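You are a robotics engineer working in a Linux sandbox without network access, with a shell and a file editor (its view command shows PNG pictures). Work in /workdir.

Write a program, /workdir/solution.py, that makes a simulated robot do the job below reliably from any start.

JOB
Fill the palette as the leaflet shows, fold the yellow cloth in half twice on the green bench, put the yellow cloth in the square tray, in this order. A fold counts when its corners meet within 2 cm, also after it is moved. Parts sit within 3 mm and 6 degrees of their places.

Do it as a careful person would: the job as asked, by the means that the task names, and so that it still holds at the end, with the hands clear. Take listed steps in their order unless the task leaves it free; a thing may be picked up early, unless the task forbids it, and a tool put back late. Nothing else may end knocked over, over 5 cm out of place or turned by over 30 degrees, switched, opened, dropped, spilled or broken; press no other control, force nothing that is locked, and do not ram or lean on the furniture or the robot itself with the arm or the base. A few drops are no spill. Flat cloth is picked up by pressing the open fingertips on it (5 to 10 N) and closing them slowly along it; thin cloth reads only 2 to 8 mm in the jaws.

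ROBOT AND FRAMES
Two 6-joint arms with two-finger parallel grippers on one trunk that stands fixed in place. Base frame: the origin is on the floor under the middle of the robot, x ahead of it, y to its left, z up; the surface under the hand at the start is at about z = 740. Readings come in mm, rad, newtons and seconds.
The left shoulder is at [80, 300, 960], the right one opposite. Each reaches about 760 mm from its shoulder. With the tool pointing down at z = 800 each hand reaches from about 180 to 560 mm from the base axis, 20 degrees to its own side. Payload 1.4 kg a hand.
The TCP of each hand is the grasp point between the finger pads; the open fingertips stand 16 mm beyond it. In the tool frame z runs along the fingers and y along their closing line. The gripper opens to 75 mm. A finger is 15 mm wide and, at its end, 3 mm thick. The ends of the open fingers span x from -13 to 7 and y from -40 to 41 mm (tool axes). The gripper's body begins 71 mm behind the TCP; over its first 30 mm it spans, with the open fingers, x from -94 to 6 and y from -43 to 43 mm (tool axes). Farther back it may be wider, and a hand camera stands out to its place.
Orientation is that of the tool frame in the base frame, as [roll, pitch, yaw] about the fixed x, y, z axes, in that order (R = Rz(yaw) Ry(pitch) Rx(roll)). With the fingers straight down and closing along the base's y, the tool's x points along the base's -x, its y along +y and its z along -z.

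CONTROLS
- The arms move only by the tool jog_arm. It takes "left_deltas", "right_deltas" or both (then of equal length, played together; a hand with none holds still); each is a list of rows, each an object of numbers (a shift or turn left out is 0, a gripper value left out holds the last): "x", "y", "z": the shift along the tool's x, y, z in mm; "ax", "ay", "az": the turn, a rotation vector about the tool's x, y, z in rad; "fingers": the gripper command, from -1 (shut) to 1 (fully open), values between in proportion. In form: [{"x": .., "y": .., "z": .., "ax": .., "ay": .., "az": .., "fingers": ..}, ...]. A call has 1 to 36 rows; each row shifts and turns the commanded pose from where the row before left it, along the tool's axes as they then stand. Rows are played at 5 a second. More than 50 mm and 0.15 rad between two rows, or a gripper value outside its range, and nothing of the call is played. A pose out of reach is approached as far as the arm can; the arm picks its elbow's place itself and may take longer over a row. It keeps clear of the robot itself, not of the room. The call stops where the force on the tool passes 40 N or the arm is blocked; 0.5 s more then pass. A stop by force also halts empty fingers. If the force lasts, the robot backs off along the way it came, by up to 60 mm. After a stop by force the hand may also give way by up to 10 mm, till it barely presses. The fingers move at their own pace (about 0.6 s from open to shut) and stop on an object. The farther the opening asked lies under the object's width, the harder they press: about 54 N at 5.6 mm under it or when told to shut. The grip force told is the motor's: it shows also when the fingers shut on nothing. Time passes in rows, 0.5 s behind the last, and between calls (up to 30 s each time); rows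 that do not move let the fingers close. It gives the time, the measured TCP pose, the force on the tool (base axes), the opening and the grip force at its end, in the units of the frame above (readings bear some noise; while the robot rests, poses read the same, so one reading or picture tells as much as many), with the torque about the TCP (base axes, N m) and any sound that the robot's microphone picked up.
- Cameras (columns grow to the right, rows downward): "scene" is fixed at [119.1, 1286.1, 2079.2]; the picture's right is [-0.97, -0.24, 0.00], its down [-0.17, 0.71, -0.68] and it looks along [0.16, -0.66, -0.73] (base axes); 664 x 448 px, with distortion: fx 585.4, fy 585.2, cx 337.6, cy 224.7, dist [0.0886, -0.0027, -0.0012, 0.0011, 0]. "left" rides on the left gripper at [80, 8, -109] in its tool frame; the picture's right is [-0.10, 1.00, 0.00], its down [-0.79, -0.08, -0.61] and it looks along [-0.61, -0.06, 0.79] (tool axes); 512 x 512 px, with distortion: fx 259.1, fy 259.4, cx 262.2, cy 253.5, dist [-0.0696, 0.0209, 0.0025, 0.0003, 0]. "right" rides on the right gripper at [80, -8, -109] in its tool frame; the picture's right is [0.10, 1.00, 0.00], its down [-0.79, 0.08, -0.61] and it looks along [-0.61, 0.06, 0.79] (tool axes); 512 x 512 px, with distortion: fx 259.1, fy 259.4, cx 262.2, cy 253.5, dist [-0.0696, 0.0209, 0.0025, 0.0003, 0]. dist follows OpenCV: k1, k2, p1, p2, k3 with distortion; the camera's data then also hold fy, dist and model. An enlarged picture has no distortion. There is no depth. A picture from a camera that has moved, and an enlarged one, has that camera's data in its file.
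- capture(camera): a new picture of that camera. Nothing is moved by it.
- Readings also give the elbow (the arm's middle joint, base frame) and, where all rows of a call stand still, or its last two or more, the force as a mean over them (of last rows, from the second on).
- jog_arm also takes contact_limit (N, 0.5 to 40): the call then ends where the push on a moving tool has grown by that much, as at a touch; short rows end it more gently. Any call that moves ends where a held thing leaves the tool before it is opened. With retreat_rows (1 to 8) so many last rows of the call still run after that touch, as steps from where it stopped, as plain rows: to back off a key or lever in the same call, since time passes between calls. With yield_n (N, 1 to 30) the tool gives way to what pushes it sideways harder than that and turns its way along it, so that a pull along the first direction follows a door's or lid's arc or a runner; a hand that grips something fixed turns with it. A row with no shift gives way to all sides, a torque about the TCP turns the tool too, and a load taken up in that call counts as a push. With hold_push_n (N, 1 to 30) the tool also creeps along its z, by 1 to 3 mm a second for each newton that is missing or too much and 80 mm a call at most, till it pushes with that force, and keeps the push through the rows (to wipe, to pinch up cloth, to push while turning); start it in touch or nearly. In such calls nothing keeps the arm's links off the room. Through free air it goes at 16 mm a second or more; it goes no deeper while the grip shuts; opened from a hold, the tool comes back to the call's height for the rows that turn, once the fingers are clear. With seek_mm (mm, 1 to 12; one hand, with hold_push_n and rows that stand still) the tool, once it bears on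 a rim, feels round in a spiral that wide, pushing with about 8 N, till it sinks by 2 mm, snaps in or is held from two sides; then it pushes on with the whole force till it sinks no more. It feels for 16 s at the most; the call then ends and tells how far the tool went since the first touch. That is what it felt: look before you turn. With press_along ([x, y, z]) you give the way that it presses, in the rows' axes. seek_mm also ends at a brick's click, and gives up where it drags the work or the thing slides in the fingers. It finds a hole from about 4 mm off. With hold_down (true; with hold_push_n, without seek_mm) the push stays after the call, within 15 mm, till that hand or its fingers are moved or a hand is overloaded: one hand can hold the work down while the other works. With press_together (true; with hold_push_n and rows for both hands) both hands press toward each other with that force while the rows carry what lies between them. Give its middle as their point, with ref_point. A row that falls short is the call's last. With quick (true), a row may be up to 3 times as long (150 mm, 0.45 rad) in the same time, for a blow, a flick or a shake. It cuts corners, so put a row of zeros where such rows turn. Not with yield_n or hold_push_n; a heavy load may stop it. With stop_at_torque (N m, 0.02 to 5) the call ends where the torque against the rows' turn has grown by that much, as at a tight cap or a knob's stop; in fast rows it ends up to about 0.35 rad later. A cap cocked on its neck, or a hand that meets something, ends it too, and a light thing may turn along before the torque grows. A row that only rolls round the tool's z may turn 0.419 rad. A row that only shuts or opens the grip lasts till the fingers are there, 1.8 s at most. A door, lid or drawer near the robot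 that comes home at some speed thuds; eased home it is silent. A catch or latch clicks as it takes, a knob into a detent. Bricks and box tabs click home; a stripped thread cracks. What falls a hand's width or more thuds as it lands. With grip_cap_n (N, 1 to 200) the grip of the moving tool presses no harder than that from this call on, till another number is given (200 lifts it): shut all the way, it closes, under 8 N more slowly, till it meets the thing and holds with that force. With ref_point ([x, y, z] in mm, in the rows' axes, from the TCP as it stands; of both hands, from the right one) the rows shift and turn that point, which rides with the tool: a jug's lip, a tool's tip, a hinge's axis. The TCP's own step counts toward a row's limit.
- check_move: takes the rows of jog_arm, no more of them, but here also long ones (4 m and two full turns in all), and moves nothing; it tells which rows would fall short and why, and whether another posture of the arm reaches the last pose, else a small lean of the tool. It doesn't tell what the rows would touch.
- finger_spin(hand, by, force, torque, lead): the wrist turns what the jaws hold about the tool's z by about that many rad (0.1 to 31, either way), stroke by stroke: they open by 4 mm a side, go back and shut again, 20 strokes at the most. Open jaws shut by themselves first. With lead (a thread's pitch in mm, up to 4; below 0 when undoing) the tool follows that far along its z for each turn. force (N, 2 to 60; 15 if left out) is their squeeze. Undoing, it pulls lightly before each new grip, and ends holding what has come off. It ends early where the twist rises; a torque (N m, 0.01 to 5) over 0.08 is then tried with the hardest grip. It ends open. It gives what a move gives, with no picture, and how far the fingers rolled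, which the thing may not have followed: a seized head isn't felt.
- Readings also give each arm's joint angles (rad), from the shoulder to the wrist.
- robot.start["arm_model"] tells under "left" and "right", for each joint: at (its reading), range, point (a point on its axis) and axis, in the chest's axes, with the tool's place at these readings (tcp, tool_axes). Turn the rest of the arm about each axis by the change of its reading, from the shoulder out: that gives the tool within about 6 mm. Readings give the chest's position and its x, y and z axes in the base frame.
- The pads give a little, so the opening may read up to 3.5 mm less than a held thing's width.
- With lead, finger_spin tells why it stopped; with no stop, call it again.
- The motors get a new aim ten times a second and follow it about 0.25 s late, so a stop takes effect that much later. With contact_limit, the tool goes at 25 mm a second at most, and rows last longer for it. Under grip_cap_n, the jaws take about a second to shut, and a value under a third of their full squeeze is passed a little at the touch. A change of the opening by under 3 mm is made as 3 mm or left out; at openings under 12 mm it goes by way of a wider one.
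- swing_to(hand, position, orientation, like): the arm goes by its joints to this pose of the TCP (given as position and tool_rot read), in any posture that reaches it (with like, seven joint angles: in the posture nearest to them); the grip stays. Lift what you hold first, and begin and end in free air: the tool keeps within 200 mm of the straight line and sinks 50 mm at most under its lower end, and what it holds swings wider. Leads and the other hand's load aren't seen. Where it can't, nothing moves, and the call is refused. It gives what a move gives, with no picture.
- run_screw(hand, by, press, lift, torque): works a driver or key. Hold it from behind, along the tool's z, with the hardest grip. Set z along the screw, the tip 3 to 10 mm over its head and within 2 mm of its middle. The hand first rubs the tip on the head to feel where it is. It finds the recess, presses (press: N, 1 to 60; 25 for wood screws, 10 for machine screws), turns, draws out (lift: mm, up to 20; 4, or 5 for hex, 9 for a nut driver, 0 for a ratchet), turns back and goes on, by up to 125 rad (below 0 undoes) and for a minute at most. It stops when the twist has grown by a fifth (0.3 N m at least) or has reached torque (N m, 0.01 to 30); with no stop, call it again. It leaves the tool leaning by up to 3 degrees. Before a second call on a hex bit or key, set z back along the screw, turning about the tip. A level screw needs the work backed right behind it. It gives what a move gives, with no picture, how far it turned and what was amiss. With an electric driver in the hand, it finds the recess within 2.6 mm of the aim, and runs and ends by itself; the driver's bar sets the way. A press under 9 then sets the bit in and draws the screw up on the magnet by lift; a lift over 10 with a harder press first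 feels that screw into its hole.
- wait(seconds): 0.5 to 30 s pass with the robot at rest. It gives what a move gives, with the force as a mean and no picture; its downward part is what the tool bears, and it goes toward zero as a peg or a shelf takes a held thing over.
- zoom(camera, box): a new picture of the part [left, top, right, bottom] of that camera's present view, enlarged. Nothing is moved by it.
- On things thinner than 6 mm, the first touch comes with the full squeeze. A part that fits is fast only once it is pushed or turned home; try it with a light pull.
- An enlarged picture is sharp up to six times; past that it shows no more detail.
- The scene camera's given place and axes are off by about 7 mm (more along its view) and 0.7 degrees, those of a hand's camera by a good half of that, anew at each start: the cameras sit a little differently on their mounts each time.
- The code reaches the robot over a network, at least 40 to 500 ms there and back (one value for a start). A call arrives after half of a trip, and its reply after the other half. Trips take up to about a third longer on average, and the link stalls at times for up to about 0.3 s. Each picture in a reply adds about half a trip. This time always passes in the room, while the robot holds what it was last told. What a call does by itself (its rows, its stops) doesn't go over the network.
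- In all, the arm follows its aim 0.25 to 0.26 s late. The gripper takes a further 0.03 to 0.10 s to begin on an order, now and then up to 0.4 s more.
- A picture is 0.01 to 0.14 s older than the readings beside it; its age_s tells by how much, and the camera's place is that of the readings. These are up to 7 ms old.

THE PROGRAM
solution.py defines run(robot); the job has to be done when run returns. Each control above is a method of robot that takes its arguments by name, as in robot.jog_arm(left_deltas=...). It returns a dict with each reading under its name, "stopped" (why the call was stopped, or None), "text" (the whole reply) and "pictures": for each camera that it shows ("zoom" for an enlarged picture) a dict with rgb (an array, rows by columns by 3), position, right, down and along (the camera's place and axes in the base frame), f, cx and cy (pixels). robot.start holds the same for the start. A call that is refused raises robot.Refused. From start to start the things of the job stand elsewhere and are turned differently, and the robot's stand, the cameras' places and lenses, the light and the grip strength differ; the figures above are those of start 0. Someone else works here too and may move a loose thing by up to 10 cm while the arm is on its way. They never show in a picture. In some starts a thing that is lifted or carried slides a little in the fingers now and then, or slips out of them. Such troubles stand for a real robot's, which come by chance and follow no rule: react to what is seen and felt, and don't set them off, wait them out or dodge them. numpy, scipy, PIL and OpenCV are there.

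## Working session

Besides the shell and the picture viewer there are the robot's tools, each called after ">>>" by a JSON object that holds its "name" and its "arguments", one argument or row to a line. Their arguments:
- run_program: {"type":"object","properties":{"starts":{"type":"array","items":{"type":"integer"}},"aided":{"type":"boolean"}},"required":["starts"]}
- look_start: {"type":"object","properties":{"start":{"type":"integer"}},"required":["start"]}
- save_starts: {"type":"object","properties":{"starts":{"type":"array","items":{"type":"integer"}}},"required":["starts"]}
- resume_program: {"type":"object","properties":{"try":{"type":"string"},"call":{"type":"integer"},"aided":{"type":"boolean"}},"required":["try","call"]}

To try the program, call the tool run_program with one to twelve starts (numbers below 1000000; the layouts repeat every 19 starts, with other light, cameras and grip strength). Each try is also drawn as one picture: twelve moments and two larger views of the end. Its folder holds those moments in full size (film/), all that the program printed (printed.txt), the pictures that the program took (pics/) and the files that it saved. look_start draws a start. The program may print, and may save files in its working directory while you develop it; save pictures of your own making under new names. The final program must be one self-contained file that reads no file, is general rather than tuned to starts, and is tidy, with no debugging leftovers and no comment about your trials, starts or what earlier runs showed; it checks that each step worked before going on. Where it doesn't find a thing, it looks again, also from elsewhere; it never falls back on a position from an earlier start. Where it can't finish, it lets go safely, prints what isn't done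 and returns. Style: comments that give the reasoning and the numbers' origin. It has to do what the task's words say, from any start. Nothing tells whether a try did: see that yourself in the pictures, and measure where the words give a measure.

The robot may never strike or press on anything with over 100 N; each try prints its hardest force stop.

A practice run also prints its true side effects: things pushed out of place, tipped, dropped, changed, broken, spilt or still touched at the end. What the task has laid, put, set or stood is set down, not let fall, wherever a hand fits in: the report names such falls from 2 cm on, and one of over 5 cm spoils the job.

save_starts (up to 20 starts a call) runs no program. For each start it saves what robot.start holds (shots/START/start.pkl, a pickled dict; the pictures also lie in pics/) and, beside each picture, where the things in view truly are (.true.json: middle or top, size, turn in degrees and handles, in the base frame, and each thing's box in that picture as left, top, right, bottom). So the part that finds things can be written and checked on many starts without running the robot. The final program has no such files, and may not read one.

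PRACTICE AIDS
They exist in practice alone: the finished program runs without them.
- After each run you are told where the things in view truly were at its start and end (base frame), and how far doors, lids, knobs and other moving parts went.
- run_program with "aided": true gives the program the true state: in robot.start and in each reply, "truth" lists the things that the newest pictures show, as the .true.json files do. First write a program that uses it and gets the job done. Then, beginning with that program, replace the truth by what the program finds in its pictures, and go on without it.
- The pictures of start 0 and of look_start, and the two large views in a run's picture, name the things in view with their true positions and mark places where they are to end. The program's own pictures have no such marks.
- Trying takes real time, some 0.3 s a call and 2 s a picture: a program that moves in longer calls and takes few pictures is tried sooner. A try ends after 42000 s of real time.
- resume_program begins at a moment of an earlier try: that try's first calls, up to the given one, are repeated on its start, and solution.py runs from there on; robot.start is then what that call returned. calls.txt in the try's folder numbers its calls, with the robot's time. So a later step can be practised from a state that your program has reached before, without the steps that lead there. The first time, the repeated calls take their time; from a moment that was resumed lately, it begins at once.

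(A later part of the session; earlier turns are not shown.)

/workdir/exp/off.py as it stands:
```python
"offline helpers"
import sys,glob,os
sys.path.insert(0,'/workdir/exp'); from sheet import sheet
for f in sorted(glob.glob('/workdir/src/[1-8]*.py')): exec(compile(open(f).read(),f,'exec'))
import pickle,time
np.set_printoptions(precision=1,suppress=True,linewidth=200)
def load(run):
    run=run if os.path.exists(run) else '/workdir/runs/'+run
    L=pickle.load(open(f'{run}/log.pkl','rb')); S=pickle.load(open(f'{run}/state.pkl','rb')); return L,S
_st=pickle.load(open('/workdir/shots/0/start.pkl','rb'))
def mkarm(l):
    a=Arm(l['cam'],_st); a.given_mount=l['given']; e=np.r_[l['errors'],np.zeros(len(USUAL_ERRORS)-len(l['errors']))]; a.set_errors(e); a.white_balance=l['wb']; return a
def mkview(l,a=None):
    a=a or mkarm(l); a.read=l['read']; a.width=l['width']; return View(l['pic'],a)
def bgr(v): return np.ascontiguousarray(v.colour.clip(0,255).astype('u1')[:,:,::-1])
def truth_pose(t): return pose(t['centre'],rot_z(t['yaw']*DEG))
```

```bash
cd /workdir; for d in runs/056_start*; do echo "$d: $(grep -h STORY $d/printed.txt | cut -c1-420)"; done; grep -h "^tray at" runs/058_start*/notes.txt; grep -h "^slide to" runs/058_start{10,14,19,2,21}/notes.txt; cat src/50_tray.py src/90_run.py
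```

```text
runs/056_start60: 
runs/056_start61: 
runs/056_start62: 
runs/056_start64: 
runs/056_start65: 
runs/056_start68: 
runs/056_start69: 
runs/056_start70: 
runs/056_start72: 
runs/056_start73: 
runs/056_start75: 
runs/056_start77: 
tray at [ 412. -117.  745.] [414.0, -114.0, 755.0] -71.0
tray at [406. -72. 745.] [408.0, -67.0, 755.0] -74.0
tray at [ 388. -117.  745.] [390.0, -111.0, 755.0] -82.0
tray at [385. -99. 745.] [383.0, -97.0, 755.0] -81.0
tray at [ 373. -108.  745.] [371.0, -104.0, 755.0] -86.0
tray at [ 430. -111.  745.] [435.0, -104.0, 755.0] -75.0
tray at [412. -99. 745.] [412.0, -96.0, 755.0] -74.0
tray at [ 391. -123.  745.] [396.0, -118.0, 755.0] -80.0
tray at [ 406. -108.  745.] [406.0, -107.0, 755.0] -75.0
tray at [ 391. -120.  745.] [394.0, -115.0, 755.0] -80.0
tray at [ 412. -108.  745.] [412.0, -104.0, 755.0] -78.0
slide to [ 371. -297.  745.] 0.0
slide to [ 420.6 -112.6  745. ] 0.34
slide to [ 420.6 -112.6  745. ] 0.34
slide to [ 371. -274.  745.] 0.0
slide to [412.8 -64.6 745. ] 0.27
slide to [412.8 -64.6 745. ] 0.27
slide to [ 371. -294.  745.] 0.0
slide to [ 393.4 -107.8  745. ] 0.13
slide to [ 393.4 -107.8  745. ] 0.13
slide to [ 371. -274.  745.] 0.0
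slide to [395.4 -95.4 745. ] 0.16
slide to [ 371. -274.  745.] 0.0
slide to [377.3 -97.4 745. ] 0.07


# ------------------------------------------------------------------ the tray

TRAY_HALF, TRAY_WALL = 110.0, 6.0
TRAY_FLOOR, TRAY_TOP = BENCH + 5, BENCH + 30


def find_tray(views):
    """The tray's pose at the height of its floor, turned by less than 45 degrees."""
    def shape(x, y):
        out = np.maximum(abs(x), abs(y)) - TRAY_HALF
        band, around = (out > -18) & (out < 0), (out >= 0) & (out < 18)
        return band / band.sum() - around / around.sum()

    # Upright walls stand where the pictures show wood both at their foot and at their top.
    grid = Bench.grid
    wood, other = np.zeros((2,) + grid.shape)
    for view in views:
        green, wooden, _ = materials(view)
        wood += view.from_above(wooden, grid, TRAY_TOP)
        other += np.maximum(view.from_above(green, grid, BENCH), view.from_above(green, grid, TRAY_TOP))
    score, T = match_shape(np.clip(wood, 0, 1) * np.clip(1 - other, 0, 1), grid, shape, 185, np.arange(-45, 45, 1.5) * DEG)
    if score < 0.55:
        raise Disturbed("the tray is nowhere to be seen")
    return shifted(T, UP * TRAY_FLOOR)


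def slide_tray(rig, bench, tray, goal):
    """Takes the tray by its right wall, and slides it along the bench to another pose: sideways first, then in or out."""
    arm = rig.right
    wall = at_height(apply(tray, [0, TRAY_WALL / 2 - TRAY_HALF, 0]), TRAY_TOP - 14)
    moves = [T @ inverse(tray) for T in (shifted(goal, [tray[0, 3] - goal[0, 3], 0, 0]), goal)]
    ways = [(cost, T) for cost, T in stances(bench, arm, wall, heading(tray[:3, 1]))
            if all(bench.allows(arm, move @ T, BENCH + 25, 0.04) for move in moves)]
    if not ways:
        raise Disturbed("the hand can't get at the tray")
    T = min(ways, key=lambda way: way[0])[1]
    rig.move(arm, above(arm), above(arm, BENCH + 90, T), shifted(T, UP * 30), opening=26)
    rig.settle({arm: shifted(T, UP * 30)}, 2, 2)
    rig.move(arm, T, step=10)
    rig.fingers([arm], 0)
    held = 2 < arm.width < 10
    if held:
        rig.move(arm, *[move @ T for move in moves], step=15)
    rig.fingers([arm], 22)
    rig.move(arm, shifted(arm.pose, UP * 30), above(arm), step=25)
    if not held:
        raise Disturbed("the jaws didn't close on the tray")


# ------------------------------------------------------------------ the job

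def do_job(rig, to_do):
    """Takes the steps in their order, and strikes each off the list once it is seen to be done."""
    filler = Filler(rig, calibrate(rig))
    filler.fill()
    to_do.remove("fill the palette")

    # Where the palette's end lies in the cloth's place, it is pushed aside for the while.
    home = filler.palette[1, 3]
    end = apply(filler.palette, PALETTE_CORNERS)[:, 1].min()
    filler.slide_palette(home + max(0, RIGHTMOST + SIDE / 2 + ROOM + 4 - end))
    folder = Folder(rig, filler.palette)
    try:
        folder.fold_into_tray()
        to_do.remove("fold the cloth twice")
        to_do.remove("put the cloth in the tray")
        print(f"The cloth lies in the tray; its corners are seen {folder.gap:.0f} mm apart.")
    finally:
        TAG[0] = 'home'  #dev
        if folder.tray_home is not None:
            folder.move_tray(folder.tray_home, 20, 0.2)
        filler.slide_palette(home)
        to_do.remove("put tray and palette back")

    # The cloth may have brushed a pan out of its well.
    filler.check_palette()
    if len(filler.seated) < len(STEPS):
        to_do.append("fill the palette")
        filler.fill()
        to_do.remove("fill the palette")


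def run(robot):
    rig = Rig(robot)
    to_do = ["fill the palette", "fold the cloth twice", "put the cloth in the tray", "put tray and palette back"]
    try:
        do_job(rig, to_do)
    except (GiveUp, Disturbed, robot.Refused) as error:
        trouble(error)  #dev
        print(f"Stopped: {error}. Not done: {', '.join(to_do) or 'the last check'}.")
    for arm in rig.arms:
        rig.fingers([arm], max(arm.opening, 30))
        step_aside(rig, arm, 50)
```

```bash
cd /workdir; ls runs/056_start62; for d in runs/056_start*; do echo "$d: $(grep -hE '^ *(ch|st|in)?.*true L1|^FOLD1|^FOLD2|^TRAY|^TAKE|TROUBLE|^  TOP' $d/notes.txt | sed -E 's/^TAKE.*/s/; s/^  TOP.*/top/; s/^TROUBLE (.{14}).*/!\1/; s/^FOLD1.* d (\[[0-9, ]*\]).*/F1\1/; s/^FOLD2.*max ([0-9]+).*/F2=\1/; s/^TRAY.*max ([0-9]+).*/T=\1/' | grep -v 'true L1' | cut -c1-24 | tr '\n' ' ')"; done
```

```text
calls.txt
film
film.png
log.pkl
notes.txt
pics
printed.txt
solution.py
state.pkl
trace.txt
runs/056_start60: !a pan isn't wh !a pan isn't wh !a pan isn't wh !a pan isn't wh !a pan isn't wh !a pan isn't wh !a pan isn't wh !a pan isn't wh 
runs/056_start61: !the hand fell  
runs/056_start62: s s F1[17, 18] F2=22 T=27 
runs/056_start64: s s F1[6, 15] F2=21 top top top s s s s !the cloth isn' s s s F1[36, 46] top top s F1[7, 18] F2=26 top top top top top s s s s !no second corn s s s F1[9, 31] F2=31 T=25 
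runs/056_start65: !a pan isn't wh s s F1[12, 16] F2=21 T=31 top s s !the cloth isn' s s !the cloth isn' s s !the cloth isn' s s s s F1[16, 9] top top top s F1[24, 26] !the cloth isn' !the jaws don't !the jaws don't top top s !the cloth isn' s s s s s s s !the cloth isn' s s s F1[13, 21] F2=21 
runs/056_start68: s s F1[8, 15] F2=25 T=24 
runs/056_start69: !a pan isn't wh s s !no second corn s !the cloth isn' s !the cloth isn' top s s s F1[10, 21] F2=24 top top s s !no second corn s s s !no second corn s s s F1[11, 37] top s F1[20, 14] F2=36 top top top top s s !no second corn s s s !no second corn s s s s s !no second corn s s !the cloth isn' s s s F1[24, 17] F2=22 T=23 
runs/056_start70: !the pictures o 
runs/056_start72: !the hand fell  s s !the cloth isn' s F1[12, 23] F2=16 T=16 
runs/056_start73: s s s F1[6, 23] top s F1[13, 22] F2=33 top top s s s s s s F1[9, 17] F2=23 T=27 
runs/056_start75: s s F1[11, 43] F2=25 T=19 
runs/056_start77: s s F1[10, 13] F2=25 T=28 top s s s F1[10, 17] !a point is out !the hand fell  !the hand fell  top s F1[6, 26] F2=32 T=49 top s s s !the cloth isn' s s !the cloth isn' s s !the cloth isn' s s s s s !a pose is out  s s s 
```

```bash
cd /workdir; cat exp/rounds.py; grep -nE "^  TOP|^FOLD|^TRAY|trailed|^SEEN|^TAKE|TROUBLE|  hang|laid" runs/056_start64/notes.txt | cut -c1-190 | sed -n 1,75p
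```

```text
exec(open('/workdir/exp/off.py').read())
# rounds.py RUN [starts] [size]: mosaic of every see_cloth (4 views) with true corners and found corners
import re
ims=[];tags=[];rows=[]
for r in sorted(glob.glob(f'/workdir/runs/{int(sys.argv[1]):03d}_*'),key=lambda r:int(r.split('start')[-1].split('_')[0])):
    s=r.split('start')[-1]
    if len(sys.argv)>2 and sys.argv[2]!='all' and s not in sys.argv[2].split(','): continue
    L,S=load(r); row=[]
    for n in map(int,re.findall(r' log (\d+) t',open(r+'/notes.txt').read())):
        A={l['cam']:mkarm(l) for l in L[n-4:n]}; vs=[mkview(l,A[l['cam']]) for l in L[n-4:n]]
        oc=np.array(L[n-1]['truth']['yellow cloth']['own_corners']); c=Cloth(vs); m=c.middle
        g=Grid(m[:2]-215,m[:2]+215,1.0); acc=np.zeros(g.shape+(3,)); w=np.zeros(g.shape)
        for v in vs:
            k=v.from_above(v.clear_of_hand(3),g,741)*np.exp(-norm(g.points(0)[...,:2]-v.pose[:2,3])/8)*1e12
            acc+=v.from_above(v.colour,g,741)*k[...,None]; w+=k
        im=np.ascontiguousarray((acc/np.maximum(w,1e-30)[...,None]).clip(0,255).astype('u1').transpose(1,0,2)[::-1,::-1,::-1])
        P=lambda p:tuple((430-g.cells(p)[::-1]).round().astype(int))
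        for i,p in enumerate(oc): cv2.circle(im,P(p),8,(255,0,0),1); cv2.putText(im,str(i),P(p+[-25,-5,0]),0,.6,(255,0,0),2)
        for k in c.corners: cv2.circle(im,P(k.point),3,(0,0,255),-1); cv2.putText(im,'%.1f'%k.doubt,P(k.point+[6,14,0]),0,.55,(255,255,255),2)
        row.append((im,f's{s} {n} {L[n-1]["tag"]}'))
    rows.append(row)
cols=max(map(len,rows))
for row in rows:
    for im,t in row+[(np.zeros((9,9,3),'u1'),'')]*(cols-len(row)): ims.append(im); tags.append(t)
sheet(ims,cols,int(sys.argv[3]) if len(sys.argv)>3 else 300,tags=tags)
31:SEEN [[338, 48, 741], [375, -58, 741], [427, -63, 742], [515, 122, 741]] d [ 52 112 142 192 205 228] 0.28 802.0
43:SEEN [[338, 48, 741], [375, -58, 741], [427, -63, 742], [515, 122, 741]] d [ 52 112 142 192 205 228] 0.28 802.0
53:TAKE [('left', True, 1.5, 3, 5), ('right', False, 1.0, 2, 13)]
58:  hang [[304, 191, 769], [375, -69, 777], [328, -90, 1056], [338, 179, 1053]] d [269 270 284 286 373 402] 0.11 1066.0
60:  hang [[302, 190, 769], [375, -69, 778], [328, -91, 1056], [340, 179, 1053]] d [269 270 283 287 372 402] 0.11 1066.0
62:  laid [[288, 202, 741], [305, -104, 741], [559, -90, 779], [565, 175, 773]] d [257 265 280 306 383 400] 0.79 789.0
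63:SEEN [[288, 202, 741], [305, -104, 741], [602, -74, 741], [598, 180, 741]] d [254 299 306 311 408 418] 0.87 771.0
70:TAKE [('left', True, 1.0, 0, 2), ('right', True, 1.0, 1, 4)]
75:  hang [[280, 198, 1055], [267, -96, 1052], [274, -102, 766], [264, 201, 776]] d [279 286 294 303 405 417] 0.12 1068.0
86:FOLD1 L1 [274, 199, 745] 2-1 [-1, 6, 2] | L4 [274, -108, 744] 3-4 [-5, 14, 2] d [6, 15] top 758.0 log 116
87:SEEN L1 [274, 199, 745] 2-1 [-1, 6, 2] | L4 [274, -108, 744] 3-4 [-5, 14, 2] d [6, 15] top 758.0 log 120
114:FOLD2 L1 [274, 201, 741] 2 [3, 11, 1] 3 [-11, 1, 11] 4 [10, 3, 13] max 21 top 773.0 log 129
115:SEEN L1 [274, 201, 741] 2 [3, 11, 1] 3 [-11, 1, 11] 4 [10, 3, 13] max 21 top 773.0 log 134
125:  TOP [300. 176. 740.] w 2.0 held [[-3.0, 23.0, 29.0], [35.0, 24.0, 30.0], [26.0, 21.0, 41.0], [23.0, 32.0, 41.0]] log 135
126:   trailed L1 [272, 183, 745] 2-1 [3, 12, 2] | L4 [279, -65, 756] 3-4 [-3, 228, 9] d [13, 228] top 777.0 log 136
127:SEEN L1 [272, 183, 745] 2-1 [3, 12, 2] | L4 [279, -65, 756] 3-4 [-3, 228, 9] d [13, 228] top 777.0 log 141
137:  TOP [310. 156. 740.] w 0.9 held [[3.0, -18.0, 31.0], [26.0, -26.0, 39.0], [37.0, -24.0, 37.0], [-222.0, -32.0, 27.0]] log 144
138:  TOP [320. 148. 740.] w 2.6 held [[14.0, -14.0, 19.0], [34.0, -27.0, 34.0], [46.0, -25.0, 32.0], [-210.0, -39.0, 20.0]] log 144
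139:   trailed L1 [295, 178, 752] 2-1 [36, 41, 1] | L4 [315, 93, 755] 3-4 [238, 51, -11] d [55, 244] top 773.0 log 145
140:SEEN [[331, 219, 753], [553, 144, 744], [315, 93, 755], [295, 178, 752]] d [ 55  87 127 234 244 260] 0.45 773.0
147:TAKE [('left', True, 1.5, 3, 12), ('right', True, 1.5, 2, 107)]
152:  hang [[270, 166, 772], [311, -48, 776], [283, 55, 1061], [282, 152, 1080]] d [ 99 218 304 309 310 365] 0.11 1080.0
154:  hang [[279, 163, 771], [311, -44, 778], [282, 53, 1062], [281, 153, 1079]] d [101 210 302 308 311 361] 0.11 1079.0
156:  laid [[542, 172, 742], [545, -65, 752], [293, 55, 783], [289, 152, 797]] d [ 98 237 260 278 281 339] 0.66 797.0
157:SEEN [[542, 172, 743], [545, -65, 752], [274, 57, 771], [242, 152, 741]] d [105 237 293 298 301 373] 0.7 774.0
165:TAKE [('left', True, 1.0, 0, 8), ('right', True, 1.0, 1, 31)]
170:  hang [[330, 191, 1066], [347, -58, 1033], [292, 76, 796], [318, 205, 770]] d [134 252 278 296 297 373] 0.1 1066.0
172:  hang [[331, 192, 1065], [348, -58, 1035], [278, 71, 799], [319, 201, 769]] d [140 252 278 296 297 372] 0.1 1065.0
174:  laid [[558, 185, 785], [578, -61, 758], [309, 62, 742], [289, 196, 753]] d [136 248 271 281 296 387] 0.71 785.0
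175:SEEN [[595, 191, 743], [596, -29, 741], [309, 62, 742], [288, 196, 753]] d [136 220 301 307 314 382] 0.76 761.0
182:TAKE [('left', True, 1.0, 3, 13)]
187:TAKE [('right', False, 1.0, 2, 144)]
189:TROUBLE the cloth isn't where it was [('advance', 2562), ('g', 2711), ('spread', 2212), ('take_edge', 2204), ('peel', 2172), ('take', 2063), ('catch', 2034)]
192:SEEN [[485, 228, 741], [425, 62, 742], [259, 69, 747], [267, 163, 745]] d [ 94 166 177 188 228 276] 0.31 801.0
200:TAKE [('left', True, 1.3, 3, 44), ('right', False, 1.5, 2, 8)]
205:  hang [[528, 234, 822], [531, -54, 777], [523, -116, 1063], [539, 172, 1030]] d [217 290 292 293 339 425] 0.1 1068.0
207:  hang [[527, 230, 822], [543, -51, 779], [523, -117, 1064], [538, 173, 1031]] d [217 285 292 293 337 423] 0.11 1069.0
209:  laid [[429, 236, 750], [519, -48, 743], [289, -111, 783], [295, 175, 748]] d [147 242 288 298 316 376] 0.66 788.0
210:SEEN [[429, 236, 750], [519, -48, 743], [320, -106, 745], [311, 159, 741]] d [141 207 265 293 298 359] 0.66 772.0
218:TAKE [('left', True, 1.0, 0, 11), ('right', True, 1.0, 1, 9)]
223:  hang [[331, 192, 1065], [332, -101, 1053], [302, -71, 770], [300, 219, 818]] d [250 286 293 294 396 398] 0.09 1078.0
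225:  hang [[332, 195, 1063], [335, -101, 1053], [309, -71, 770], [312, 220, 816]] d [249 286 295 296 396 400] 0.08 1077.0
227:  laid [[558, 191, 783], [564, -101, 778], [303, -86, 743], [337, 209, 757]] d [223 264 292 297 379 385] 0.77 797.0
228:SEEN [[575, 198, 741], [573, -99, 741], [303, -86, 743], [337, 209, 757]] d [239 270 297 297 388 393] 0.87 759.0
236:TAKE [('left', True, 1.0, 3, 17), ('right', True, 1.0, 2, 5)]
241:  hang [[272, 205, 771], [262, -98, 778], [275, -84, 1063], [291, 194, 1072]] d [279 286 302 303 411 415] 0.09 1075.0
252:FOLD1 L1 [262, 203, 741] 2-1 [23, -4, 27] | L4 [288, -106, 757] 3-4 [-40, 22, -6] d [36, 46] top 768.0 log 188
253:SEEN L1 [262, 203, 741] 2-1 [23, -4, 27] | L4 [288, -106, 757] 3-4 [-40, 22, -6] d [36, 46] top 768.0 log 192
264:  TOP [298. 178. 740.] w 0.0 held [[21.0, -4.0, 17.0], [25.0, -23.0, 42.0], [-262.0, -49.0, 31.0], [-286.0, -7.0, 24.0]] log 193
265:  TOP [308. 174. 740.] w 2.4 held [[27.0, -22.0, 8.0], [31.0, -22.0, 39.0], [-252.0, -64.0, 30.0], [-278.0, -23.0, 24.0]] log 193
266:   trailed L1 [294, 214, 741] 2-1 [247, -27, 26] | L4 [284, -95, 756] 3-4 [38, 150, -8] d [250, 155] top 771.0 log 194
267:SEEN [[294, 214, 741], [284, -95, 756], [322, 55, 748], [541, 187, 767]] d [155 162 250 256 310 382] 0.65 771.0
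274:TAKE [('left', True, 1.0, 0, 2), ('right', True, 1.0, 1, 17)]
279:  hang [[282, 199, 1057], [278, -80, 1080], [267, -106, 772], [299, 194, 777]] d [280 281 302 309 409 418] 0.1 1080.0
290:FOLD1 L1 [275, 196, 757] 2-1 [1, 5, 5] | L4 [278, -110, 745] 3-4 [-8, 13, 9] d [7, 18] top 762.0 log 205
291:SEEN L1 [275, 196, 757] 2-1 [1, 5, 5] | L4 [278, -110, 745] 3-4 [-8, 13, 9] d [7, 18] top 762.0 log 209
317:FOLD2 L1 [273, 217, 747] 2 [6, 2, -1] 3 [-8, 6, 10] 4 [-5, -2, 22] max 26 top 776.0 log 218
318:SEEN L1 [273, 217, 747] 2 [6, 2, -1] 3 [-8, 6, 10] 4 [-5, -2, 22] max 26 top 776.0 log 223
327:  TOP [294. 186. 740.] w 3.7 held [[23.0, 21.0, 16.0], [18.0, 33.0, 23.0], [17.0, 31.0, 36.0], [20.0, 28.0, 37.0]] log 224
328:   trailed L1 [258, 190, 748] 2-1 [3, 4, 1] | L4 [268, -39, 759] 3-4 [6, 15, -14] d [5, 21] top 767.0 log 225
329:SEEN L1 [258, 190, 748] 2-1 [3, 4, 1] | L4 [268, -39, 759] 3-4 [6, 15, -14] d [5, 21] top 767.0 log 230
335:  TOP [290. 160. 740.] w 0.0 held [[30.0, -23.0, 34.0], [35.0, -21.0, 33.0], [-183.0, -12.0, 34.0], [-199.0, -19.0, 19.0]] log 229
337:  TOP [300. 150. 740.] w 0.0 held [[41.0, -25.0, 33.0], [46.0, -22.0, 32.0], [-172.0, -22.0, 33.0], [-188.0, -29.0, 18.0]] log 229
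338:  TOP [286. 166. 740.] w 4.9 held [[33.0, -4.0, -2.0], [25.0, -11.0, 19.0], [-180.0, -12.0, 35.0], [-195.0, -19.0, 20.0]] log 229
339:  TOP [306. 144. 740.] w 2.4 held [[56.0, -28.0, 29.0], [57.0, -26.0, 29.0], [-156.0, -33.0, 29.0], [-171.0, -39.0, 14.0]] log 229
340:   trailed L1 [313, 219, 745] 2-1 [201, -37, -2] | L4 [356, 65, 774] 3-4 [29, -2, 4] d [204, 29] top 778.0 log 230
341:SEEN [[514, 182, 743], [385, 63, 778], [356, 65, 774], [313, 219, 745]] d [ 29 162 175 179 199 204] 0.54 778.0
348:TAKE [('left', True, 1.5, 3, 5), ('right', True, 1.4, 2, 95)]
353:  hang [[297, 121, 753], [284, -73, 768], [305, 22, 1013], [303, 137, 1057]] d [123 195 264 278 304 358] 0.12 1065.0
355:  hang [[302, 125, 754], [297, -83, 771], [304, 23, 1015], [302, 136, 1060]] d [122 209 266 280 306 363] 0.13 1066.0
357:  laid [[561, 149, 751], [533, -133, 741], [301, 9, 742], [304, 144, 777]] d [139 258 272 284 295 361] 0.77 782.0
358:SEEN [[561, 149, 751], [533, -134, 741], [306, 14, 742], [255, 165, 761]] d [161 271 285 289 307 409] 0.83 768.0
366:TAKE [('left', True, 1.0, 3, 21)]
372:TAKE [('left', True, 1.5, 0, 23), ('right', True, 0.9, 1, 20)]
377:  hang [[329, 211, 1049], [327, -91, 1052], [292, -89, 770], [327, 203, 771]] d [278 284 294 302 407 411] 0.09 1068.0
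```

```bash
cd /workdir; sed -n 232,253p src/70_fold.py; cat src/60_clothsee.py
```

```text
        return norm(tips_of(self.rig.left.pose) - tips_of(self.rig.right.pose))

    def offset(self):
        """How far the middle of the held edge lies to the left of the point midway between the hands."""
        return sum(arm.side * hold.aside for arm, hold in self.holds.items()) / 2

    def holding(self, arm, tips, along=0.0):
        """A hand's pose with the cloth between it and the other one; the held edge is square to the heading `along`."""
        for more, out in EASINGS:
            T = on_tips(tips, rot_y(-out) @ hand_down(along - arm.side * np.pi / 2, max(self.holds[arm].lean, 0.1) + more))
            if self.bench.allows(arm, T, BENCH + 38, 0.05, 0) and extents(arm, T)[len(PARTINGS) // 2] + arm.side * self.line < -17:
                return T
        raise Disturbed("the cloth's place is out of reach")

    def carry(self, half, *stations, step=25, **options):
        """Both hands go through stations (x, height over the bench), `half` to each side of the line."""
        self.rig.move_both({arm: [self.holding(arm, np.array([x, self.line + arm.side * half, BENCH + up])) for x, up in stations]
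                            for arm in self.rig.arms}, step=step, loaded=True, **options)
        if min(arm.width for arm in self.rig.arms) < 0.3:
            raise Disturbed("the cloth slipped out of a hand")

    def hang(self, x):


# ------------------------------------------------------------------ seeing the cloth

SIDE = 308.0           # of the square cloth, measured on pictures of it spread out
CLOTH_TOP = BENCH + 1.5


class Tip:
    """A point of the cloth's outline in one picture, as it would lie if it were flat on the bench."""

    def __init__(self, view, one, other):
        """`one` and `other` are the outline's points on its two sides, from the tip outward."""
        lines = []
        for side in (one[3:], other[3:]):
            middle = side.mean(0)
            along = np.linalg.svd(side - middle)[2][0]
            lines.append((middle, along * np.sign(along @ (side[-1] - side[0]))))
        (a, self.first), (b, self.second) = lines
        meet = a + self.first * np.linalg.lstsq(np.column_stack([self.first, -self.second]), b - a, rcond=None)[0][0]
        self.blunt = norm(meet - one[0])
        self.bent = max(np.std(np.cross(side - middle, along)[:, 2]) for side, (middle, along) in zip((one[3:], other[3:]), lines))
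        self.point = meet if self.blunt < 3 else one[0]
        self.inward = unit(self.first + self.second)
        self.angle = np.arccos(np.clip(self.first @ self.second, -1, 1))
        self.view = view
        # A real corner that lies flat is square, straight to 0.25 mm and sharp to 1.5 mm; the end of a fold is rounder.
        self.doubt = (abs(self.angle - np.pi / 2) / (35 * DEG) + max(0, self.bent - 0.25) / 0.5 + max(0, self.blunt - 1.5) / 1.5)


def tips_in(view, reach=22):
    """The pointed parts of the cloth's outline, each judged by `reach` mm on both sides."""
    yellow = cv2.morphologyEx(materials(view)[2].astype(np.uint8), cv2.MORPH_OPEN, np.ones((2, 2), np.uint8))
    clear = cv2.erode(view.clear_of_hand().astype(np.uint8), np.ones((5, 5), np.uint8), borderValue=0)
    tips = []
    for contour in cv2.findContours(yellow, cv2.RETR_EXTERNAL, cv2.CHAIN_APPROX_NONE)[0]:
        if cv2.contourArea(contour) < 1000:
            continue
        pixels = ndimage.gaussian_filter1d(contour[:, 0].astype(float), 1.0, axis=0, mode="wrap")
        points = view.on_plane(pixels, CLOTH_TOP)
        run = np.r_[0, np.cumsum(norm(np.diff(points, axis=0)))]
        steps = np.arange(0, run[-1], 1.0)
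        free = np.interp(steps, run, sample(clear, pixels)) > 0.99
        points = np.column_stack([np.interp(steps, run, column) for column in points.T])
        sense = np.sign(np.cross(points, np.roll(points, -1, axis=0))[:, 2].sum())
        turn = 0
        for span in (reach // 3, reach):
            back, ahead = points - np.roll(points, span, axis=0), np.roll(points, -span, axis=0) - points
            turn = turn + sense * np.arctan2(np.cross(back, ahead)[:, 2], (back * ahead).sum(1)) / 2
        peaks = (turn == ndimage.maximum_filter1d(turn, reach, mode="wrap")) & (turn > 45 * DEG)
        for index in np.flatnonzero(peaks & ndimage.minimum_filter1d(free, reach + 1, mode="wrap")):
            sides = [(index + way * np.arange(reach)) % len(points) for way in (-1, 1)]
            tips.append(Tip(view, *(points[side[free[side]]] for side in sides)))
    return tips


def crossing(sightings):
    """Where the rays (view, point on the bench) meet, and by how much they miss that place."""
    across = [np.eye(3) - np.outer(ray, ray) for ray in (unit(point - view.pose[:3, 3]) for view, point in sightings)]
    points = [point for _, point in sightings]
    lowest = 0.003 * np.outer(UP, UP)  # a lone ray ends on the bench
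    meet = np.linalg.solve(sum(across) + lowest, sum(A @ point for A, point in zip(across, points)) + lowest @ points[0])
    return meet, max(norm(A @ (meet - point)) for A, point in zip(across, points))


class Corner:
    """Where the rays to some tips meet, and how doubtful it is that a real corner lies flat there."""

    def __init__(self, tips):
        self.point, self.miss = crossing([(tip.view, tip.point) for tip in tips])
        self.height = self.point[2] - CLOTH_TOP
        self.inward = unit(sum(tip.inward for tip in tips))
        lone = len({tip.view.arm for tip in tips}) == 1
        self.doubt = np.median([tip.doubt for tip in tips]) + max(0, self.height - 6) / 15 + 0.7 * lone
        self.point[2] = BENCH


class End:
    """A place to take the cloth by: a `flat` corner, or else something pointed. Its merit tells how likely a corner is in it."""

    def __init__(self, point, inward, merit, flat=False, height=0.0):
        self.point, self.inward, self.merit, self.flat, self.height = point, inward, merit, flat, max(height, 0)


class Cloth:
    """The cloth as pictures from several places show it."""

    grid = Grid((100, -600), (800, 600), 2.0)

    def __init__(self, views):
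        grid = self.grid
        yellow, other = np.zeros((2,) + grid.shape)
        for view in views:
            mask = ndimage.binary_fill_holes(materials(view)[2])
            yellow += view.from_above(mask, grid, CLOTH_TOP)
            other += view.from_above(view.clear_of_hand(4) & ~mask, grid, CLOTH_TOP)
        self.mask = ndimage.binary_fill_holes(largest_part(ndimage.binary_opening(yellow > other + 0.4, iterations=2)))
        self.points = grid.points(BENCH)[self.mask]
        self.area = len(self.points) * grid.cell ** 2
        if self.area < 4000:
            raise Disturbed("the cloth is nowhere to be seen")
        self.middle = self.points.mean(0)
        self.whole = (yellow + other)[ndimage.binary_dilation(self.mask, iterations=2)].min() > 0.3
        to_cloth = depth_inside(~self.mask, grid.cell)
        tips = sorted((tip for view in views for tip in tips_in(view) if grid.sample(to_cloth, tip.point[None])[0] < 25), key=lambda tip: tip.doubt)
        self.corners = []
        while tips:
            same = [tips.pop(0)]
            for tip in sorted(tips, key=lambda tip: norm(tip.point - same[0].point)):
                joined = Corner(same + [tip])
                if all(tip.view is not each.view for each in same) and tip.inward @ same[0].inward > 0.6 and joined.miss < 5 and -12 < joined.height < 50:
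                    same.append(tip)
                    tips.remove(tip)
            if all(norm(Corner(same).point - corner.point) > 12 for corner in self.corners):
                self.corners.append(Corner(same))

    def frame(self):
        """The corners of the smallest rectangle round the cloth: near right, far right, far left, near left."""
        box = np.array([at_height(xy, BENCH) for xy in cv2.boxPoints(cv2.minAreaRect(self.points[:, :2].astype(np.float32)))])
        return np.array(sorted(box, key=lambda corner: heading(corner - box.mean(0))))

    def axes(self):
        """The directions of the frame's sides: to the left, and away from the robot."""
        frame = self.frame()
        way = unit(frame[2] + frame[3] - frame[0] - frame[1])
        return way, np.cross(way, UP)

    def lies_as(self, length, width):
        """Whether the outline fills a rectangle of about that size; the round of a fold adds some millimetres."""
        frame = self.frame()
        sides = np.sort(norm(frame[:2] - frame[1:3]))
        return np.abs(sides - [width + 5, length + 5]).max() < 25 and self.area > 0.8 * sides.prod()

    def corner_near(self, point, within):
        return min((corner for corner in self.corners if norm(corner.point - point) < within), key=lambda corner: corner.doubt, default=None)

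    def ends(self):
        """Flat corners, the narrow lobes that the corners of a heap roll up into, and what else is pointed."""
        grid, places, ends = self.grid, self.grid.points(BENCH), []
        # A disc of 30 mm radius that is moved about in the outline gets within 13 mm of a square corner.
        core = depth_inside(self.mask, grid.cell) > 30
        beyond = (depth_inside(~core, grid.cell) - 30) * self.mask
        labels, count = ndimage.label(beyond > 4)
        for cell in ndimage.maximum_position(beyond, labels, range(1, count + 1)):
            if beyond[cell] > 15 and core.any():
                point = places[cell]
                last = places[(labels == labels[cell]) & (beyond > beyond[cell] - 15)].mean(0)
                inward = unit(min(places[core], key=lambda place: norm(place - last)) - last)
                ends.append(End(last + inward * ((point - last) @ inward), inward, min(beyond[cell], 45) / 30))
        for corner in self.corners:
            wedge = corner.point + 55 * np.array([level(heading(corner.inward) + turn) for turn in (-0.5, 0, 0.5)])
            flat = corner.doubt < 2 and grid.sample(self.mask, wedge).min() > 0.5
            merit = np.interp(corner.doubt, [0.6, 2, 6], [1.5, 0.6, 0.2]) if flat else np.interp(corner.doubt, [2, 6], [0.5, 0.2])
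            rivals = [end for end in ends if norm(end.point - corner.point) < 35]
            if all(end.merit < merit for end in rivals):
                ends = [end for end in ends if end not in rivals] + [End(corner.point, corner.inward, merit, flat, corner.height)]
        return ends


def see_cloth(rig, middle):
    """Both hands look down on the cloth, on its near part and on its far part."""
    draw_back(rig)
    for _ in range(3):
        views = []
        for x in np.clip(middle[0] + np.array([-105, 10]), [255, 300], [400, 470]):
            places = {arm: np.array([x, np.clip(middle[1], -130, 130) + arm.side * 150, 1000]) for arm in rig.arms}
            rig.move_both({arm: [leaning(arm, place, 0.0)] for arm, place in places.items()}, opening=JAW)
            views += [rig.look(arm, middle, 470) for arm in rig.arms]
        cloth = Cloth(views)
        if cloth.whole and norm(cloth.middle - middle) < 110:
            break
        middle = cloth.middle
    return cloth


def yellow_near(view, point, reach):
    """The places level with a point, and within a reach of it, at which a picture shows the nearest piece of cloth."""
    grid, z = Grid(point - reach, point + reach, 0.6), max(point[2], CLOTH_TOP)
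    places = grid.points(z)
    distance = norm(places - point)
    yellow = ndimage.binary_opening(view.from_above(materials(view)[2], grid, z) > 0.5, iterations=2) & (distance < reach)
    labels, _ = ndimage.label(yellow)
    return places[yellow & (labels == labels.flat[np.where(yellow, distance, np.inf).argmin()])]


def outermost(view, point, outward, reach, band=np.inf):
    """The cloth's last point along a direction, near a point and within a band about the line through it; or None."""
    places = yellow_near(view, point, reach)
    places = places[abs((places - point) @ np.cross(UP, outward)) < band]
    if len(places) < 50:
        return None
    along = places @ outward
    last = places[along > along.max() - 0.7].mean(0)
    return last if norm(last - point) < reach - 4 else None


def rims_in(view, yellow):
    """Mask of the thin lines and sharp steps in the cloth; stains and shadows are softer or shorter."""
    bright = view.colour[..., :2].sum(2)
    bright = bright / np.sqrt(blur(bright, 6) + 20)  # grain grows with the root of the brightness
    x, y = np.mgrid[-9:10, -9:10]
    fine, soft = np.zeros((2,) + bright.shape)
    for angle in np.arange(12) * np.pi / 12:
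        for lines, width in ((fine, 1.2), (soft, 3.0)):
            across, along = (x * np.cos(angle) + y * np.sin(angle)) / width, (y * np.cos(angle) - x * np.sin(angle)) / 3.5
            bell = np.exp(-(across ** 2 + along ** 2) / 2)
            kernel = bell * (across ** 2 - (bell * across ** 2).sum() / bell.sum()) / bell.sum()
            np.maximum(lines, abs(cv2.filter2D(bright, -1, kernel)), out=lines)
    labels, _ = ndimage.label(fine > 2 * np.median(fine[yellow]) + 0.3 * ndimage.maximum_filter(soft, 5), np.ones((3, 3)))
    lengths = np.array([0] + [np.hypot(*[part.stop - part.start for part in box]) for box in ndimage.find_objects(labels)])
    return (lengths > 26)[labels]


def stacked_corners(view, corner, outward):
    """The corners that a close picture shows where several ought to meet, the top one first; None if no flat one lies on top.

    The top corner is the tip of the outermost wedge of cloth that no rim crosses. The others show in the outline.
    """
    tint = blur(view.colour[..., 0] - view.colour[..., 2], 0.8)  # the cloth tints the shadow beside it, but only faintly
    yellow = materials(view)[2] & (tint > 0.3 * ndimage.maximum_filter(tint, 9)) & (tint > 0.17 * ndimage.maximum_filter(tint, 45))
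    yellow = ndimage.binary_fill_holes(largest_part(ndimage.binary_opening(yellow, iterations=2)))
    if not yellow.any():
        return None
    grid, z = Grid(corner - 100, corner + 100, 0.5), CLOTH_TOP + 4
    places = grid.points(z)
    cloth, hidden = view.from_above(yellow, grid, z) > 0.5, view.from_above(view.clear_of_hand(4), grid, z) < 0.5
    smooth = cloth & (view.from_above(rims_in(view, yellow), grid, z) < 0.3)
    wedge = np.zeros((281, 281), np.float32)
    cv2.fillConvexPoly(wedge, np.int32([140.5 - cells * level(heading(outward) + turn)[:2] for cells, turn in ((0, 0), (124, -0.42), (124, 0.42))]), 1)
    fits = smooth & (cv2.filter2D((~smooth & ~hidden).astype(np.float32), -1, wedge) < 2.5)
    if not fits.any():
        return None
    columns, rows = max(cv2.findContours(cloth.astype(np.uint8), cv2.RETR_EXTERNAL, cv2.CHAIN_APPROX_NONE)[0], key=len)[:, 0].T
    outline, share = places[rows, columns], blur(cloth, 5)[rows, columns]
    seen = ~ndimage.binary_dilation(hidden, iterations=8)[rows, columns] & (norm(outline - corner) < 55)
    if not seen.any():
        return None
    # Cloth fills half of the ring round a point of a straight edge, a quarter of that round a corner.
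    sharp = seen & (share == ndimage.minimum_filter1d(share, 25, mode="wrap")) & (share < 0.36)
    top, last = (points[(points @ outward).argmax()] for points in (places[fits], outline[seen]))
    return np.vstack([top + outward * 1.5, last, outline[sharp]])
```

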